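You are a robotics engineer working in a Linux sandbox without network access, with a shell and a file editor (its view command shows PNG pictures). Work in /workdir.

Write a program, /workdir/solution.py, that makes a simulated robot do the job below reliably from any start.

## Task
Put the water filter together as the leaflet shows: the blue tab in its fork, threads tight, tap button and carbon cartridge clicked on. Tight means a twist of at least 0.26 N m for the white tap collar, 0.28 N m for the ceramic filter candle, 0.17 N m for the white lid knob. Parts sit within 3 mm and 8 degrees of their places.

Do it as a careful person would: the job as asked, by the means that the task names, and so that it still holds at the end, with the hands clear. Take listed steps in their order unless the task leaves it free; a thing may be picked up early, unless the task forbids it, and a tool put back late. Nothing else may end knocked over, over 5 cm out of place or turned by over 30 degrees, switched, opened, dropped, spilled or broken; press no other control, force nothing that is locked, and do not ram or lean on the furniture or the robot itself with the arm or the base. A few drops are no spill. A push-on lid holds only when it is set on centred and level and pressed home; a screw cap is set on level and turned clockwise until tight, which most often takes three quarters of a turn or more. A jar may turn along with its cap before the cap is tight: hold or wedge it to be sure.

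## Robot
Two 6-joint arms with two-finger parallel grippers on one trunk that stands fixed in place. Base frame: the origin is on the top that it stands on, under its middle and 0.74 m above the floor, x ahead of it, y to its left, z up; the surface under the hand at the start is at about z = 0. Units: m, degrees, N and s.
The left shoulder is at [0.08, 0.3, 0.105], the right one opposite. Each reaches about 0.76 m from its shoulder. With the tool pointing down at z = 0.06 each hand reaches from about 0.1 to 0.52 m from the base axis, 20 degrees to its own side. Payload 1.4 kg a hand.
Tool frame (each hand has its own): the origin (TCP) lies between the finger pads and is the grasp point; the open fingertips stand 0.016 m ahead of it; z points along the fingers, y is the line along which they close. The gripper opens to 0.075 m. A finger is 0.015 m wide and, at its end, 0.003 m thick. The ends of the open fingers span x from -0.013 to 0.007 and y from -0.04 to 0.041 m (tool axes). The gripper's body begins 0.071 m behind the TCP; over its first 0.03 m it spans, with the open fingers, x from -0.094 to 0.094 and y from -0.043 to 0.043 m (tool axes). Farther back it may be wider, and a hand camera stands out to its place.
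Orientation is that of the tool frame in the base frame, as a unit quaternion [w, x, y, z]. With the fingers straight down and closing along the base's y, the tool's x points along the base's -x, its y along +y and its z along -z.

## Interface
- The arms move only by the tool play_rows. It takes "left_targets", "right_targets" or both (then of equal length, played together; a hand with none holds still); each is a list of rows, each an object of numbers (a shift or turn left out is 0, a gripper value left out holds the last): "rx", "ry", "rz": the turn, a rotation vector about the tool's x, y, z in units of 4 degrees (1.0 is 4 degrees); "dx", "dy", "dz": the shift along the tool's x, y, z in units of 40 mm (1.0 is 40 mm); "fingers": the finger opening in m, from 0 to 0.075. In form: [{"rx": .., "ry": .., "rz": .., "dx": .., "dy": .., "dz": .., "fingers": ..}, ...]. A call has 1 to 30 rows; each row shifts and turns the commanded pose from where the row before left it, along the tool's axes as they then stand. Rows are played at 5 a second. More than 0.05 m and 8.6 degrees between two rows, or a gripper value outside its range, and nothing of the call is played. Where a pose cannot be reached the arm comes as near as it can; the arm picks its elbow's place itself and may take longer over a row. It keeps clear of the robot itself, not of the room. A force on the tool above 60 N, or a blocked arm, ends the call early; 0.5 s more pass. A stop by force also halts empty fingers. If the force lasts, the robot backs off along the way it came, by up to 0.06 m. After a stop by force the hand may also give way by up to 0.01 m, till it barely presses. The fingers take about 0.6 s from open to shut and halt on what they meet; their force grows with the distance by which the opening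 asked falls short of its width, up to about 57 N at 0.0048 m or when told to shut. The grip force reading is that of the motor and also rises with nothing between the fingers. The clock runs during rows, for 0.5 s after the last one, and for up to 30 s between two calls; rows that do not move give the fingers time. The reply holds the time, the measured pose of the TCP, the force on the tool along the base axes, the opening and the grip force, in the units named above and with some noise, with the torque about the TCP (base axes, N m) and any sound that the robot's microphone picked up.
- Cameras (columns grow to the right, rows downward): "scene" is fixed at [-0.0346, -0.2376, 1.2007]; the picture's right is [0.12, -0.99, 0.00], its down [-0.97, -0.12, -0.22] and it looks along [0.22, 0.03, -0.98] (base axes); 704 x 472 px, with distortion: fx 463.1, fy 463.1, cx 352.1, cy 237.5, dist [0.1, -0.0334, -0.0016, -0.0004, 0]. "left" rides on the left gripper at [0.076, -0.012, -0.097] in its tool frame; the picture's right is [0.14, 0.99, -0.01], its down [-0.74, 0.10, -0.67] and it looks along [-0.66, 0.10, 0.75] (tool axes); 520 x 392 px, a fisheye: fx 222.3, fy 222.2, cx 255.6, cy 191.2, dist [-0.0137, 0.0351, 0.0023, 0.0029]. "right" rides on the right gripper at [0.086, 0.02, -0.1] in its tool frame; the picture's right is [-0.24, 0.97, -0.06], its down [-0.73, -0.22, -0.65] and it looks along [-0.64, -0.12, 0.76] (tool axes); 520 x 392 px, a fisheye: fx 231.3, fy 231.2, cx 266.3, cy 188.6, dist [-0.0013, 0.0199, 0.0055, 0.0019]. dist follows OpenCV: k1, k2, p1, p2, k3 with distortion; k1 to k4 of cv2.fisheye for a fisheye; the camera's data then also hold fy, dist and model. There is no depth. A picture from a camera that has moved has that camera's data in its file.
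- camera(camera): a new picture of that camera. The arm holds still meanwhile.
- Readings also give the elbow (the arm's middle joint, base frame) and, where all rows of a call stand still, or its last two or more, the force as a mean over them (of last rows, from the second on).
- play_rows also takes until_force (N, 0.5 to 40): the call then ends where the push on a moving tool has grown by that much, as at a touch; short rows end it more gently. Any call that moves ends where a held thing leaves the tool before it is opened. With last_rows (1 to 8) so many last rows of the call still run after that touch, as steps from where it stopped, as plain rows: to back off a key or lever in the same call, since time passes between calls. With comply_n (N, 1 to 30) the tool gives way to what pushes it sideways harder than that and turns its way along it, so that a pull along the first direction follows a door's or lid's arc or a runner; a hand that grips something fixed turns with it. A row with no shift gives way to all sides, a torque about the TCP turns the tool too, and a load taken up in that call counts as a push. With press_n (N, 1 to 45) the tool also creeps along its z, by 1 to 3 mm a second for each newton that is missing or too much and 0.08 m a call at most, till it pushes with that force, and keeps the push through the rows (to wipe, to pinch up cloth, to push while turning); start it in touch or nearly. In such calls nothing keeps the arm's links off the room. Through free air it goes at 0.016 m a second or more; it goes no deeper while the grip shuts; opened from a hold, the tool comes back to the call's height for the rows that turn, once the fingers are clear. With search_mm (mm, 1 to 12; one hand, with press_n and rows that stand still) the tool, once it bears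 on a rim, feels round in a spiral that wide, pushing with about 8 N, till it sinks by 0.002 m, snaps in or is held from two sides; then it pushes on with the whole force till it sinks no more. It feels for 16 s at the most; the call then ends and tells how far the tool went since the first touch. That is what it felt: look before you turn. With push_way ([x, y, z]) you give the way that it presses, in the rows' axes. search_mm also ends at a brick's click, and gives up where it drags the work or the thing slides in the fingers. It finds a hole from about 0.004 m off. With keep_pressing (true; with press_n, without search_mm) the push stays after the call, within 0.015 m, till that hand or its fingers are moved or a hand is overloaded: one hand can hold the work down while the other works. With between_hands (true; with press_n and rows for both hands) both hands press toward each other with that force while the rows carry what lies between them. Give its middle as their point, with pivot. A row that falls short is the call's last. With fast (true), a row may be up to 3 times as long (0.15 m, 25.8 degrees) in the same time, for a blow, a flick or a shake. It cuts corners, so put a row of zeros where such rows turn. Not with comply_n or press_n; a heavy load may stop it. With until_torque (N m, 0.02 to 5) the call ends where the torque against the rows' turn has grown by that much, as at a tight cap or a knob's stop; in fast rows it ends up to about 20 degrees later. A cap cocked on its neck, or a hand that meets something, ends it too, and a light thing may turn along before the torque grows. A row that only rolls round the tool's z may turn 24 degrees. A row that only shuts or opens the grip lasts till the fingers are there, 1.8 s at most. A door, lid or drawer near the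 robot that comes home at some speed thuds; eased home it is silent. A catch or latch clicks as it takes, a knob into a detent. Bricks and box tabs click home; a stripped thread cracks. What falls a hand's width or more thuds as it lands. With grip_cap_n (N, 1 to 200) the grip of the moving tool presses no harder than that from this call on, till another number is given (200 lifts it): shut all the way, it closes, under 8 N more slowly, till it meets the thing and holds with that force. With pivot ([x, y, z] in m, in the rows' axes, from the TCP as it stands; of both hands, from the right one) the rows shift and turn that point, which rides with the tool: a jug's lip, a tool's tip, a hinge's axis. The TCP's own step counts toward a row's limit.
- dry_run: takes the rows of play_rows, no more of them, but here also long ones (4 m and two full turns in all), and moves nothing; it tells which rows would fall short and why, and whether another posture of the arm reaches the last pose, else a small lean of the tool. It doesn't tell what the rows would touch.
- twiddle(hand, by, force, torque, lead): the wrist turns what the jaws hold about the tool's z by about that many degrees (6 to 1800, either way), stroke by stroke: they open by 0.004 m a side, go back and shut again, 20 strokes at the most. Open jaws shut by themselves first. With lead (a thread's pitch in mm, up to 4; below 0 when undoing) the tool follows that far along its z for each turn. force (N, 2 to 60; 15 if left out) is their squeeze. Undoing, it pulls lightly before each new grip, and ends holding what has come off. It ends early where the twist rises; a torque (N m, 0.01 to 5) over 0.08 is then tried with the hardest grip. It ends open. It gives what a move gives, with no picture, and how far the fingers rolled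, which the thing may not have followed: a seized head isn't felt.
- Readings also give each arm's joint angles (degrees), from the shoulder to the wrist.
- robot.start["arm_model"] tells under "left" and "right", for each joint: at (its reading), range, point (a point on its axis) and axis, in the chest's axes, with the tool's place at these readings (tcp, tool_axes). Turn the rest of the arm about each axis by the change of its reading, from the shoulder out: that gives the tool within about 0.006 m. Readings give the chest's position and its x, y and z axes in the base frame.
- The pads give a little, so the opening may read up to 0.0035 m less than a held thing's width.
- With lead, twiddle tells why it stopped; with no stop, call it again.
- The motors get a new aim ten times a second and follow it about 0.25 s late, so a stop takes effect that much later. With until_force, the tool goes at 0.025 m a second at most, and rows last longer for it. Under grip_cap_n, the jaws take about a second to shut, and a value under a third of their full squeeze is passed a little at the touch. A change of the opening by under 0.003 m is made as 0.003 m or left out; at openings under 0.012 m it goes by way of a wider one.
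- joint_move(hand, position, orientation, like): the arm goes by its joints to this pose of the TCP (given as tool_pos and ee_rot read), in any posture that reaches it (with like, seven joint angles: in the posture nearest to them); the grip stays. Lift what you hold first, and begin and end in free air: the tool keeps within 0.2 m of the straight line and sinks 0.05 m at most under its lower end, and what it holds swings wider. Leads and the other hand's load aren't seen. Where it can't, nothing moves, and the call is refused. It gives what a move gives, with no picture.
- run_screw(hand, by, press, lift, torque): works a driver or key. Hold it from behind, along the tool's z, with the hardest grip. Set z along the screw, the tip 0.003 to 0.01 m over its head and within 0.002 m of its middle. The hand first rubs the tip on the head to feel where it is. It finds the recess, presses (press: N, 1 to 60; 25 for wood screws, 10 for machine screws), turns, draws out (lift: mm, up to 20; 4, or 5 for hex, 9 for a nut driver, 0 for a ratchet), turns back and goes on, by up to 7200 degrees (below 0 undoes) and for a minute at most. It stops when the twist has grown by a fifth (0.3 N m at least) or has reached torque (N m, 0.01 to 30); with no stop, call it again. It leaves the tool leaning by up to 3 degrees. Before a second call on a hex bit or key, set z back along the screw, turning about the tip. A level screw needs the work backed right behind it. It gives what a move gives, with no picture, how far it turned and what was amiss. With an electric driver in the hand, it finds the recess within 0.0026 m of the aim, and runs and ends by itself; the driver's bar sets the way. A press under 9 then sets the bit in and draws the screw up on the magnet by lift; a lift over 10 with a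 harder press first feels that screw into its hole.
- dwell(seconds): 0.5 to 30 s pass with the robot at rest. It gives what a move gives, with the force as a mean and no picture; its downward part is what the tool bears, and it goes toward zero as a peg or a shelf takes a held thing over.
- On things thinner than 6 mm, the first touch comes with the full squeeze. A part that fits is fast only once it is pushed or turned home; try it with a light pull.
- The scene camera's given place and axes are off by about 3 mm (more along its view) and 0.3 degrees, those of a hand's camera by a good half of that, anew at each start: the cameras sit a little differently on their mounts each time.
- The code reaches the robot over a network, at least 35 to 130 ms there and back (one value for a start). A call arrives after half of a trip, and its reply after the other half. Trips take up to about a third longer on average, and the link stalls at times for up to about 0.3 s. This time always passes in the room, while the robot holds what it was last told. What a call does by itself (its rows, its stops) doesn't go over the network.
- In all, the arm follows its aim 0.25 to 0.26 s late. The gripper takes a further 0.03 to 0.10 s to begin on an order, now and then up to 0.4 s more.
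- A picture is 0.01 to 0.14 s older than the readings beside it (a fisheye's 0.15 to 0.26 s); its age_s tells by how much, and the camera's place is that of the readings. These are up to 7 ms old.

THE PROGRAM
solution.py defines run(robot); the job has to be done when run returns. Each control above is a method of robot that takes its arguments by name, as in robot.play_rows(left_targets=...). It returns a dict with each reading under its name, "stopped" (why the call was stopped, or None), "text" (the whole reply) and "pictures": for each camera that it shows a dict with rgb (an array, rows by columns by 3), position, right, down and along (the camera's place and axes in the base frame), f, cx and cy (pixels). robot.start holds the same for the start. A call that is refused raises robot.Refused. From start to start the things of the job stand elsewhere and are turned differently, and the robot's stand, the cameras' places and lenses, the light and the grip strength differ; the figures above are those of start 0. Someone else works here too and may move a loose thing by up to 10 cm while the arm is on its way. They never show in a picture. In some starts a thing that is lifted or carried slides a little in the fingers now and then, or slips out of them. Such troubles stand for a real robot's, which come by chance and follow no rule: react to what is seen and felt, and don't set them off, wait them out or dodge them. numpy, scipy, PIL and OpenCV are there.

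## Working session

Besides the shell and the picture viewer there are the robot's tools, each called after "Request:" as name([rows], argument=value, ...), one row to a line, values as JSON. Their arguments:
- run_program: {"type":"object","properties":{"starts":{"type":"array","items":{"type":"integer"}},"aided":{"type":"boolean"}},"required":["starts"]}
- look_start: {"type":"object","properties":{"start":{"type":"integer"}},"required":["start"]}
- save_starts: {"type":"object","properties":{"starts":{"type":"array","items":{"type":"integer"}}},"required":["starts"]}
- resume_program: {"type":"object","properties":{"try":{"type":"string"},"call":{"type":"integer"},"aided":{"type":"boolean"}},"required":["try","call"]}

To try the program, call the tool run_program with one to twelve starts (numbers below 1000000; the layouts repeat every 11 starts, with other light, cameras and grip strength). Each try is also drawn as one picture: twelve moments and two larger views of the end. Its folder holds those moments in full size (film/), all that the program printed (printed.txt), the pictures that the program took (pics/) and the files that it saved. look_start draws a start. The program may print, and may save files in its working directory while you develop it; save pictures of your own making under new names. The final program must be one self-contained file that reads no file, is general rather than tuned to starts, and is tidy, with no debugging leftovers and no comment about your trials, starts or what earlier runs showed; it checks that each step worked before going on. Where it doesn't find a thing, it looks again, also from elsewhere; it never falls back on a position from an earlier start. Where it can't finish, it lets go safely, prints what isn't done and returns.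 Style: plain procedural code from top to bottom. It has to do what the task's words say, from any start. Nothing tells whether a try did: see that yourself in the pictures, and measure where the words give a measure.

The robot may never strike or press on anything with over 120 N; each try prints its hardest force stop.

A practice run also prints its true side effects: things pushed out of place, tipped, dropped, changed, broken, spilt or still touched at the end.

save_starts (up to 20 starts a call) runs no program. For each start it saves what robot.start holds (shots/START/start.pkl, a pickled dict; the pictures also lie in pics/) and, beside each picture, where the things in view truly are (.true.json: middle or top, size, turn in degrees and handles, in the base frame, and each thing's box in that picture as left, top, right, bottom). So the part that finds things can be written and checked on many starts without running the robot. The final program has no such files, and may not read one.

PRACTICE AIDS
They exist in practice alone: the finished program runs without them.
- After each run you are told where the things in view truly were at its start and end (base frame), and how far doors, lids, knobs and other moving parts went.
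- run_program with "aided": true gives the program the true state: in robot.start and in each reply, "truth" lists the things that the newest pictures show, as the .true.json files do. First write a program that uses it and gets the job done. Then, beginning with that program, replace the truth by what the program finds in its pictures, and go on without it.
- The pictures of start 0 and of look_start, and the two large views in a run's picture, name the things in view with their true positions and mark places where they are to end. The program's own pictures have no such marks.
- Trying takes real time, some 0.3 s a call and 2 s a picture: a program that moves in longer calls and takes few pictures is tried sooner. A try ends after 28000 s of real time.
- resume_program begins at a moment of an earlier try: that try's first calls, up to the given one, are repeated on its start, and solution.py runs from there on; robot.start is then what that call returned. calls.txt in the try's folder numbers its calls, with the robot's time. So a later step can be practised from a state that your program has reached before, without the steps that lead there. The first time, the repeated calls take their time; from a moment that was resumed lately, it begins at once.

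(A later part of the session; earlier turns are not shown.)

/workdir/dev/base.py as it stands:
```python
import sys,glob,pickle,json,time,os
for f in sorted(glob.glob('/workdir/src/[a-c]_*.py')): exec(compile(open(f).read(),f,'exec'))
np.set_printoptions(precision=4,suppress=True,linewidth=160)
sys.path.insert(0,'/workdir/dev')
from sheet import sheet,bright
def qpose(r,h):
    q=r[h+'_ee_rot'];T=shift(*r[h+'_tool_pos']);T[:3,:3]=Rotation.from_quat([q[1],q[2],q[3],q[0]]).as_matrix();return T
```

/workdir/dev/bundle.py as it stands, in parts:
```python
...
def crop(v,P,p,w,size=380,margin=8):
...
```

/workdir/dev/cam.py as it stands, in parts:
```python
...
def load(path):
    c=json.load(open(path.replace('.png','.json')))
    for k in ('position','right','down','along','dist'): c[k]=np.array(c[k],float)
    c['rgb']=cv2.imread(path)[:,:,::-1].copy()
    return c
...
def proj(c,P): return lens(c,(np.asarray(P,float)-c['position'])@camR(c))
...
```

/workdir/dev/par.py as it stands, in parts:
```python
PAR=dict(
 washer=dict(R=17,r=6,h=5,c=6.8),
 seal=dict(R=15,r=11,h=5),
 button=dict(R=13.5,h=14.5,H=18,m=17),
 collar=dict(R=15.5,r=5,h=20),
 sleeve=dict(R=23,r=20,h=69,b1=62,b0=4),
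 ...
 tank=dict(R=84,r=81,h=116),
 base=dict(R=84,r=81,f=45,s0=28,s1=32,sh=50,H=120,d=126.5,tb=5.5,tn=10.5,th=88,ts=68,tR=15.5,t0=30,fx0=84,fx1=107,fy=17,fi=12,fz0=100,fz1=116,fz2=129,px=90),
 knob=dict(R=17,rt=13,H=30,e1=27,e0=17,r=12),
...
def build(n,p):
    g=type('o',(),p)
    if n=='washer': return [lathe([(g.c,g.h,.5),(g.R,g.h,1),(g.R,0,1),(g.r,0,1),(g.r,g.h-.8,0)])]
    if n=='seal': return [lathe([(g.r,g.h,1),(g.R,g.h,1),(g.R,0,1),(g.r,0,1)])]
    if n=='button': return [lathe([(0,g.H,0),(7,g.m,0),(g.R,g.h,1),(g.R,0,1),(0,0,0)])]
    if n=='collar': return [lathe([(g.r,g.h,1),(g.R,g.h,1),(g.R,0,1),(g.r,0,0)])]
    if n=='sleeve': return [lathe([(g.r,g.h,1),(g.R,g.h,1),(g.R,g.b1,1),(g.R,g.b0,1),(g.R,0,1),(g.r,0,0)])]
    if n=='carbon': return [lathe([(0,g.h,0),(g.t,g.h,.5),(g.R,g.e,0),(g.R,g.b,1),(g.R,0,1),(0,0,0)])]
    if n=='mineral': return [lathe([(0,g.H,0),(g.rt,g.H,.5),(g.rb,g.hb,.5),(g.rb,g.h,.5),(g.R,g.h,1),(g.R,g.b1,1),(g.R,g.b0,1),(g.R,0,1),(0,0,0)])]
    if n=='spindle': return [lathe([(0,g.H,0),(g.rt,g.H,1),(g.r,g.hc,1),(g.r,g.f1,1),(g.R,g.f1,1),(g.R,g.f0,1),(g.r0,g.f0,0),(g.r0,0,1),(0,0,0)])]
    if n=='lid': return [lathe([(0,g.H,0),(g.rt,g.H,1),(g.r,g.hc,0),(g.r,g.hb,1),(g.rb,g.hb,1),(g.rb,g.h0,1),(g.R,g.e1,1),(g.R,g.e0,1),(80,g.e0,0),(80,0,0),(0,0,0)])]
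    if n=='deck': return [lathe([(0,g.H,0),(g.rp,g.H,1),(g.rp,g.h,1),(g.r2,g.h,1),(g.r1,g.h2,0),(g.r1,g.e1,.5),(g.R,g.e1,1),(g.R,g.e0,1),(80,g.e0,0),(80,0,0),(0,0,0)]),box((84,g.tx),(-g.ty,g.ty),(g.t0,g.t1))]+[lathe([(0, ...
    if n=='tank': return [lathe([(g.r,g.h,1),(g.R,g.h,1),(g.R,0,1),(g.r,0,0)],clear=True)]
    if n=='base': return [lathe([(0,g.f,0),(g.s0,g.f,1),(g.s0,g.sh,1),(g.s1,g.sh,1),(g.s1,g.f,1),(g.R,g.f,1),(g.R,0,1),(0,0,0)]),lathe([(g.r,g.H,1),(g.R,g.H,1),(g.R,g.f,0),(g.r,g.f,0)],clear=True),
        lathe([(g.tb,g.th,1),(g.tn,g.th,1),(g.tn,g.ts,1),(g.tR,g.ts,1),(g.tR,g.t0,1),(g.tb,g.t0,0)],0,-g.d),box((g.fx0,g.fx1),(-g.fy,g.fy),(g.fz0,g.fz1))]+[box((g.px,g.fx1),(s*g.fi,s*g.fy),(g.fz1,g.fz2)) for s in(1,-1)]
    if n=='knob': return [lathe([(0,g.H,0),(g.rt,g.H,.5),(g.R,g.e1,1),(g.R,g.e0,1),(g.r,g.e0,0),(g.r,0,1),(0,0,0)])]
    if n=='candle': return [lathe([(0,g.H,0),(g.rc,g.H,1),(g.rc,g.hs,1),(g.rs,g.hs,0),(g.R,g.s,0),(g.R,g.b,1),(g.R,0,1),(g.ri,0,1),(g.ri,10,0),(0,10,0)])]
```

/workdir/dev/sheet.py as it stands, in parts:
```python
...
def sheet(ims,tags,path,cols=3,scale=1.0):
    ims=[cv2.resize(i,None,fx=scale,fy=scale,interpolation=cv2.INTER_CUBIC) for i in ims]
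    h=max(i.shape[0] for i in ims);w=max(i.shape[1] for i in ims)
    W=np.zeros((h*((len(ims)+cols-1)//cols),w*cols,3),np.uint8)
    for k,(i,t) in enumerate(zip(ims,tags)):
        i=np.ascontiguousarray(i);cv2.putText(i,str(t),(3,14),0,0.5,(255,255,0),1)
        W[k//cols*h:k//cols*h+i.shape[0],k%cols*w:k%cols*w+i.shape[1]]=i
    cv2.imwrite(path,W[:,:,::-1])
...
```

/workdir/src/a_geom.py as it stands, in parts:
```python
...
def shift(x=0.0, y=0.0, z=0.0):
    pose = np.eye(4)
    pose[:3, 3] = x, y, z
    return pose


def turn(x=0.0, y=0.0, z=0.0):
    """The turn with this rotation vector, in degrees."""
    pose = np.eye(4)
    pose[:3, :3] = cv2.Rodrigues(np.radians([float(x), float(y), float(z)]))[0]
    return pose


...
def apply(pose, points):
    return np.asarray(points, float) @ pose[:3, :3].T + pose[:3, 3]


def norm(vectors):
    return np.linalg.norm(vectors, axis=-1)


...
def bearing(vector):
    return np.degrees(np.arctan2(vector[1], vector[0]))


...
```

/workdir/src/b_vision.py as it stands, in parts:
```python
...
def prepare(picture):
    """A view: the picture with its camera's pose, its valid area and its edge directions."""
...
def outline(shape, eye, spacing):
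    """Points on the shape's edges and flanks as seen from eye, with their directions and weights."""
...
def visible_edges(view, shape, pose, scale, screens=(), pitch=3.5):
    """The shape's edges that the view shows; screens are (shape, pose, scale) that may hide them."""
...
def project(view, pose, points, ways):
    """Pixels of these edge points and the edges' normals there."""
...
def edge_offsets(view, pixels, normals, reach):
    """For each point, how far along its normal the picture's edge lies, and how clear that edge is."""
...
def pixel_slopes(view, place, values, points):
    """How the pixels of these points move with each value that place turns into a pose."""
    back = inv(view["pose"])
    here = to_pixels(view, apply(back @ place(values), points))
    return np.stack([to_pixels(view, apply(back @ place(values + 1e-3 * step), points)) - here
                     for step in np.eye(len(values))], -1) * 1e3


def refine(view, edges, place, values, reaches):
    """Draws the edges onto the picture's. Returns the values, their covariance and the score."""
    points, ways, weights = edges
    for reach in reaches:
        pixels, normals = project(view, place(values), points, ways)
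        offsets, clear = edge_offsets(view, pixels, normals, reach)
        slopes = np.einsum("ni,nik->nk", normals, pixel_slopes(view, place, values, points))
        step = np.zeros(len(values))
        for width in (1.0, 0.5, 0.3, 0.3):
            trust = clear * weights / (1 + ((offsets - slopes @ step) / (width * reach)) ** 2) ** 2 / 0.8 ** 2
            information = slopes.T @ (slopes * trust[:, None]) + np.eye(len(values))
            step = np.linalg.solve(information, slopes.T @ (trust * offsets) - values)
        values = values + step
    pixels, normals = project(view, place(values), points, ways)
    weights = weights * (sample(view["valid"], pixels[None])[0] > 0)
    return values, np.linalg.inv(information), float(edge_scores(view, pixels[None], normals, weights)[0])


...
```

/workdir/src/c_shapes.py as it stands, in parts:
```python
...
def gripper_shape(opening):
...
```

View /tmp/m0.png

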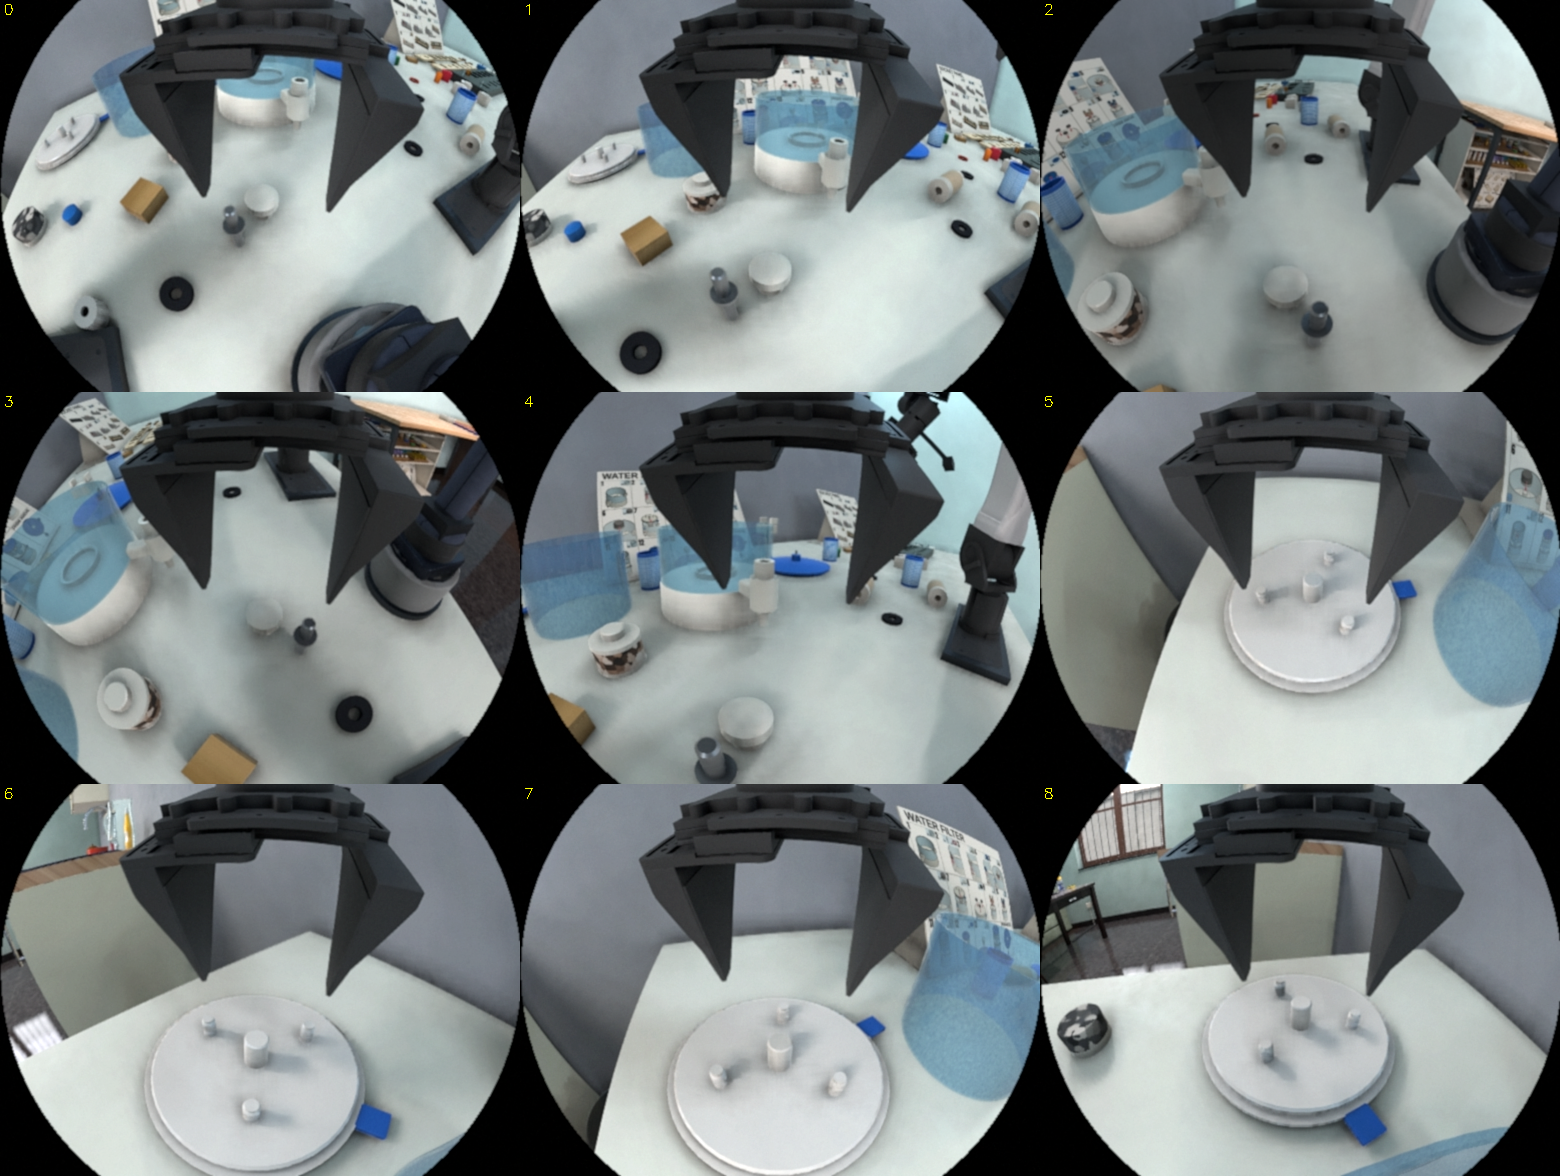

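```bash
cd /workdir; sed -i 's/base=dict(R=84,r=81,f=45,/base=dict(R=84,Rf=85,Rb=87,r=81,f=45,/; s/(g.R,g.f,1),(g.R,0,1),(0,0,0)\]),lathe(\[(g.r,g.H/(g.Rf,g.f,1),(g.Rb,0,1),(0,0,0)]),lathe([(g.r,g.H/; s/d=126.5/d=124/; s/th=88/th=90/; s/t0=30,/t0=35,/; s/fx1=107/fx1=104/; s/fz0=100/fz0=104/; s/sh=32/sh=37/; s/sc=31/sc=36/' dev/par.py
cat > dev/ba.py <<'E'
exec(open('/workdir/dev/bundle.py').read());exec(open('/workdir/dev/par.py').read())
import copy
def edge_sets(v,T,name,P,par,objs,shapes,grip,s=1.0):
    eye=apply(inv(P),v['pose'][:3,3])/MM/s;sp=3.5*norm(eye)/v['f']
    p,w,g=outline(shapes[name],eye,sp)
    pv,_,_=visible_edges(v,shapes[name],P,s,grip)
    from scipy.spatial import cKDTree
    if len(pv)<5: return None
    idx=cKDTree(p*MM*s).query(pv)[1]
    return eye,sp,idx,p[idx]*MM*s,w[idx],g[idx]
def adjust(views,objs,PAR,fixed,iters,reaches,maxd=0.36,prior=2.0):
    keys=[(n,k) for n in PAR for k in PAR[n] if (n,k) not in fixed];ki={k:i for i,k in enumerate(keys)};N=len(keys)+3*len(objs)
    acc=np.zeros(N);grip=gripper_shape(.075)
    sig=np.r_[np.full(len(keys),prior),np.concatenate([[o[3],o[3],o[4]] for o in objs])]
    for it in range(iters):
        reach=reaches[min(it,len(reaches)-1)]
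        shapes={n:build(n,PAR[n]) for n in PAR}
        pert={(n,k):build(n,{**PAR[n],k:PAR[n][k]+0.01}) for n,k in keys}
        H=np.diag(1/sig**2);b=np.r_[np.zeros(len(keys)),-(acc/sig**2)[len(keys):]];back=[]
        for w in views:
            v=prepare(w['pic']);T=w['T'];v['pose']=T@w['m'];Js=[];Jc=[];O=[];W=[]
            mine=[(k,o) for k,o in enumerate(objs) if o[5] in(None,w['base'])]
            for k,o in mine:
                n,P=o[:2];d=norm(P[:3,3]-v['pose'][:3,3])
                if d>maxd or apply(inv(v['pose']),P[:3,3])[2]<0.02: continue
                scr=[(grip,T,1.0)]+[(shapes[q[0]],q[1],1.0) for j,q in mine if j!=k and norm(q[1][:3,3]-v['pose'][:3,3])<d+0.02 and q[0] in('base','sleeve','spindle')]
                r=edge_sets(v,T,n,P,PAR,objs,shapes,scr)
                if r is None: continue
                eye,sp,idx,p,wy,g=r
                px,nr=project(v,P,p,wy);off,cl=edge_offsets(v,px,nr,reach)
                J=np.zeros((len(p),N));tot=len(outline(shapes[n],eye,sp)[0])
                for kk in PAR[n]:
                    if (n,kk) in ki:
                        p2=outline(pert[n,kk],eye,sp)[0]
                        if len(p2)==tot:
                            dd=p2[idx]*MM-p
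                            if np.abs(dd).max()<1e-4: J[:,ki[n,kk]]=((project(v,P,p+dd,wy)[0]-px)*nr).sum(1)*100
                J[:,len(keys)+3*k:len(keys)+3*k+3]=np.einsum('ni,nik->nk',nr,pixel_slopes(v,lambda x:shift(x[0]*MM,x[1]*MM)@shift(*P[:3,3])@turn(z=x[2])@shift(*-P[:3,3])@P,np.zeros(3),p))
                Jc.append(np.einsum('ni,nik->nk',nr,pixel_slopes(v,lambda x:T@inv(shift(*(x[:3]*MM))@turn(*x[3:]))@inv(T)@P,np.zeros(6),p)))
                Js.append(J);O.append(off);W.append(cl*g/(1+(off/(0.4*reach))**2)**2/.7**2)
            if not Js: continue
            J,Jc,O,W=map(np.concatenate,(Js,Jc,O,W))
            A=np.linalg.inv(Jc.T@(Jc*W[:,None])+np.eye(6)*.1);B=J.T@(Jc*W[:,None]);c=Jc.T@(W*O)
            H+=J.T@(J*W[:,None])-B@A@B.T;b+=J.T@(W*O)-B@A@c;back.append((w,A,B,c));w['C']=A;w['q_']=W.sum()/len(W)*.49
        dx=np.linalg.solve(H,b);acc+=dx
        for (n,k),d in zip(keys,dx): PAR[n][k]=round(float(PAR[n][k]+d),3)
        for k,o in enumerate(objs):
            x=dx[len(keys)+3*k:][:3];P=o[1];o[1]=shift(x[0]*MM,x[1]*MM)@shift(*P[:3,3])@turn(z=x[2])@shift(*-P[:3,3])@P
        for w,A,B,c in back:
            x=A@(c-B.T@dx);w['T']=w['T']@shift(*(x[:3]*MM))@turn(*x[3:])
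        print(it,np.abs(dx).max().round(2),np.mean([w['q_'] for w,*_ in back]).round(3),flush=True)
    for n in PAR: print(n,{k:round(x,1) for k,x in PAR[n].items()})
    print(acc[len(keys):].reshape(-1,3).round(1).tolist())
def show(views,objs,PAR,picks,path,cols=4,size=390):
    shapes={n:build(n,PAR[n]) for n in PAR};grip=gripper_shape(.075);ims=[]
    for i,n in picks:
        w=views[i];v=prepare(w['pic']);v['pose']=w['T']@w['m'];part=None
        if isinstance(n,tuple): n,part=n
        o=min([o for o in objs if o[0]==n and o[5] in (None,w['base'])],key=lambda o:norm(o[1][:3,3]-w['T'][:3,3]))
        p,wy,g=visible_edges(v,shapes[n] if part is None else shapes[n][part],o[1],1.0,[(grip,w['T'],1.0)],pitch=2.5)
        ims.append(crop(v,o[1],p,wy,size))
    sheet(ims,picks,path,cols)
E
cat > /tmp/t.py <<'E'
exec(open('/workdir/dev/ba.py').read())
views,objs0,bm=pickle.load(open('/tmp/sv2.pkl','rb'))
objs=[[n,P,1.0,2.0 if n in('base','deck') else 0.35,0.5,0 if n=='base' else None] for n,P,s in objs0]+[['base',bm,1.0,2.0,0.5,1]]
sys.path.insert(0,'dev');import proj
def hit(i,uv,z):
    w=views[i];c=dict(w['pic']);P=w['T']@w['m'];c.update(position=P[:3,3],right=P[:3,0],down=P[:3,1],along=P[:3,2])
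    return proj.hit(c,[(519-u,391-v) for u,v in uv],z)
k=[i for i,w in enumerate(views) if w['run']==23 and w['tag']=='knob'];print(k)
kn=hit(k[1],[(250,269)],0.019)[0];print(kn,hit(k[2],[(246,283)],0.019))
objs.append(['knob',shift(kn[0],kn[1],-.009),1.0,5.0,.1,None])
for i,uv in [(31,[(191,314),(325,280)]),(30,[(345,360),(428,310)])]:
    a,b=hit(i,uv,0.010);print(a,b,norm(a-b))
    objs.append(['candle',shift(*a)@turn(z=bearing(b-a))@turn(y=90),1.0,5.0,5,None])
fixed={('washer','R'),('seal','R'),('washer','h'),('seal','h'),('tank','h'),('button','m'),('lid','R'),('sleeve','h'),('base','fx0')}
adjust(views,objs,PAR,fixed,4,[4,3.5,3,2.5])
pickle.dump((views,objs,PAR),open('/tmp/sv3.pkl','wb'))
show(views,objs,PAR,[(38,('base',slice(2,3))),(43,('base',slice(3,6))),(40,'base'),(7,'base'),(20,('deck',slice(0,2))),(20,('deck',slice(2,5))),(35,'lid'),(k[2],'knob'),(k[4],'knob'),(32,'candle'),(8,'mineral'),(2,'carbon')],'/tmp/m0.png')
E
time python3 /tmp/t.py
```

```text
[201, 202, 203, 204, 205]
[0.1755 0.0177 0.019 ] [[0.1775 0.0171 0.019 ]]
[ 0.2593 -0.2487  0.01  ] [ 0.2831 -0.3429  0.01  ] 0.09710110720346021
[ 0.143  -0.3611  0.01  ] [ 0.1627 -0.4578  0.01  ] 0.0986915693042647
0 1.1 0.328
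1 0.96 0.338
2 0.81 0.334
3 0.65 0.316
washer {'R': 17, 'r': 6.0, 'h': 5, 'c': 5.7}
seal {'R': 15, 'r': 10.9, 'h': 5}
button {'R': 13.4, 'h': 14.6, 'H': 18.0, 'm': 17}
collar {'R': 15.8, 'r': 5.2, 'h': 20.7}
sleeve {'R': 22.8, 'r': 20.1, 'h': 69, 'b1': 62.4, 'b0': 4.5}
carbon {'R': 26.7, 'h': 29.8, 't': 24.6, 'e': 27.0, 'b': 5.4}
mineral {'R': 27.2, 'H': 39.4, 'rb': 12.1, 'rt': 11.9, 'hb': 39.1, 'h': 30.2, 'b1': 26.4, 'b0': 4.9}
spindle {'H': 60.4, 'rt': 3.6, 'r': 4.8, 'hc': 58.8, 'f1': 38.1, 'f0': 37.4, 'R': 9.3, 'r0': 4.7}
lid {'H': 46.5, 'rt': 2.0, 'r': 3.0, 'hc': 45.2, 'hb': 35.1, 'rb': 11.6, 'h0': 20.3, 'R': 87, 'e1': 11.6, 'e0': 7.0}
deck {'H': 44.3, 'rp': 8.2, 'h': 18.7, 'r1': 79.0, 'r2': 79.2, 'h2': 19.0, 'e1': 12.7, 'e0': 8.0, 'R': 86.4, 'sr': 45.9, 's0': 4.6, 'sh': 37.0, 'st': 4.2, 'sc': 36.0, 'tx': 109.9, 'ty': 10.6, 't1': 12.5, 't0': 10.8}
tank {'R': 83.2, 'r': 81.2, 'h': 116}
base {'R': 84.0, 'Rf': 84.5, 'Rb': 88.9, 'r': 82.0, 'f': 43.8, 's0': 28.7, 's1': 31.5, 'sh': 50.1, 'H': 120.3, 'd': 124.3, 'tb': 5.4, 'tn': 10.5, 'th': 89.3, 'ts': 69.1, 'tR': 15.1, 't0': 35.2, 'fx0': 84, 'fx1': 103.9, 'fy': 16.6, 'fi': 12.1, 'fz0': 102.4, 'fz1': 116.7, 'fz2': 127.7, 'px': 89.9}
knob {'R': 17.3, 'rt': 13.4, 'H': 28.4, 'e1': 25.1, 'e0': 17.9, 'r': 11.7}
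candle {'R': 18.8, 'b': 15.6, 's': 73.2, 'rs': 14.3, 'hs': 78.5, 'rc': 11.6, 'H': 93.2, 'ri': 5.2}
[[-1.0, -1.5, 0.2], [-0.8, -0.9, 0.0], [-0.2, -0.0, -0.0], [-0.2, 0.6, -0.0], [-1.4, -0.5, -0.1], [-0.1, -0.1, -0.0], [0.0, 0.5, 0.0], [-0.2, -0.3, 0.0], [-0.2, 0.2, -0.0], [0.7, 1.6, -0.0], [1.5, -1.2, -0.0], [-0.2, -0.5, -0.0], [0.4, -0.4, 0.0], [0.2, 0.4, -0.0], [-0.2, 0.7, 0.0], [-0.2, 0.2, -0.0], [-1.6, -2.2, -0.1], [0.9, -1.1, 0.0], [0.1, -1.2, 1.6], [0.3, 1.0, 0.8]]
real	2m23.600s
user	3m31.481s
sys	0m5.604s
```

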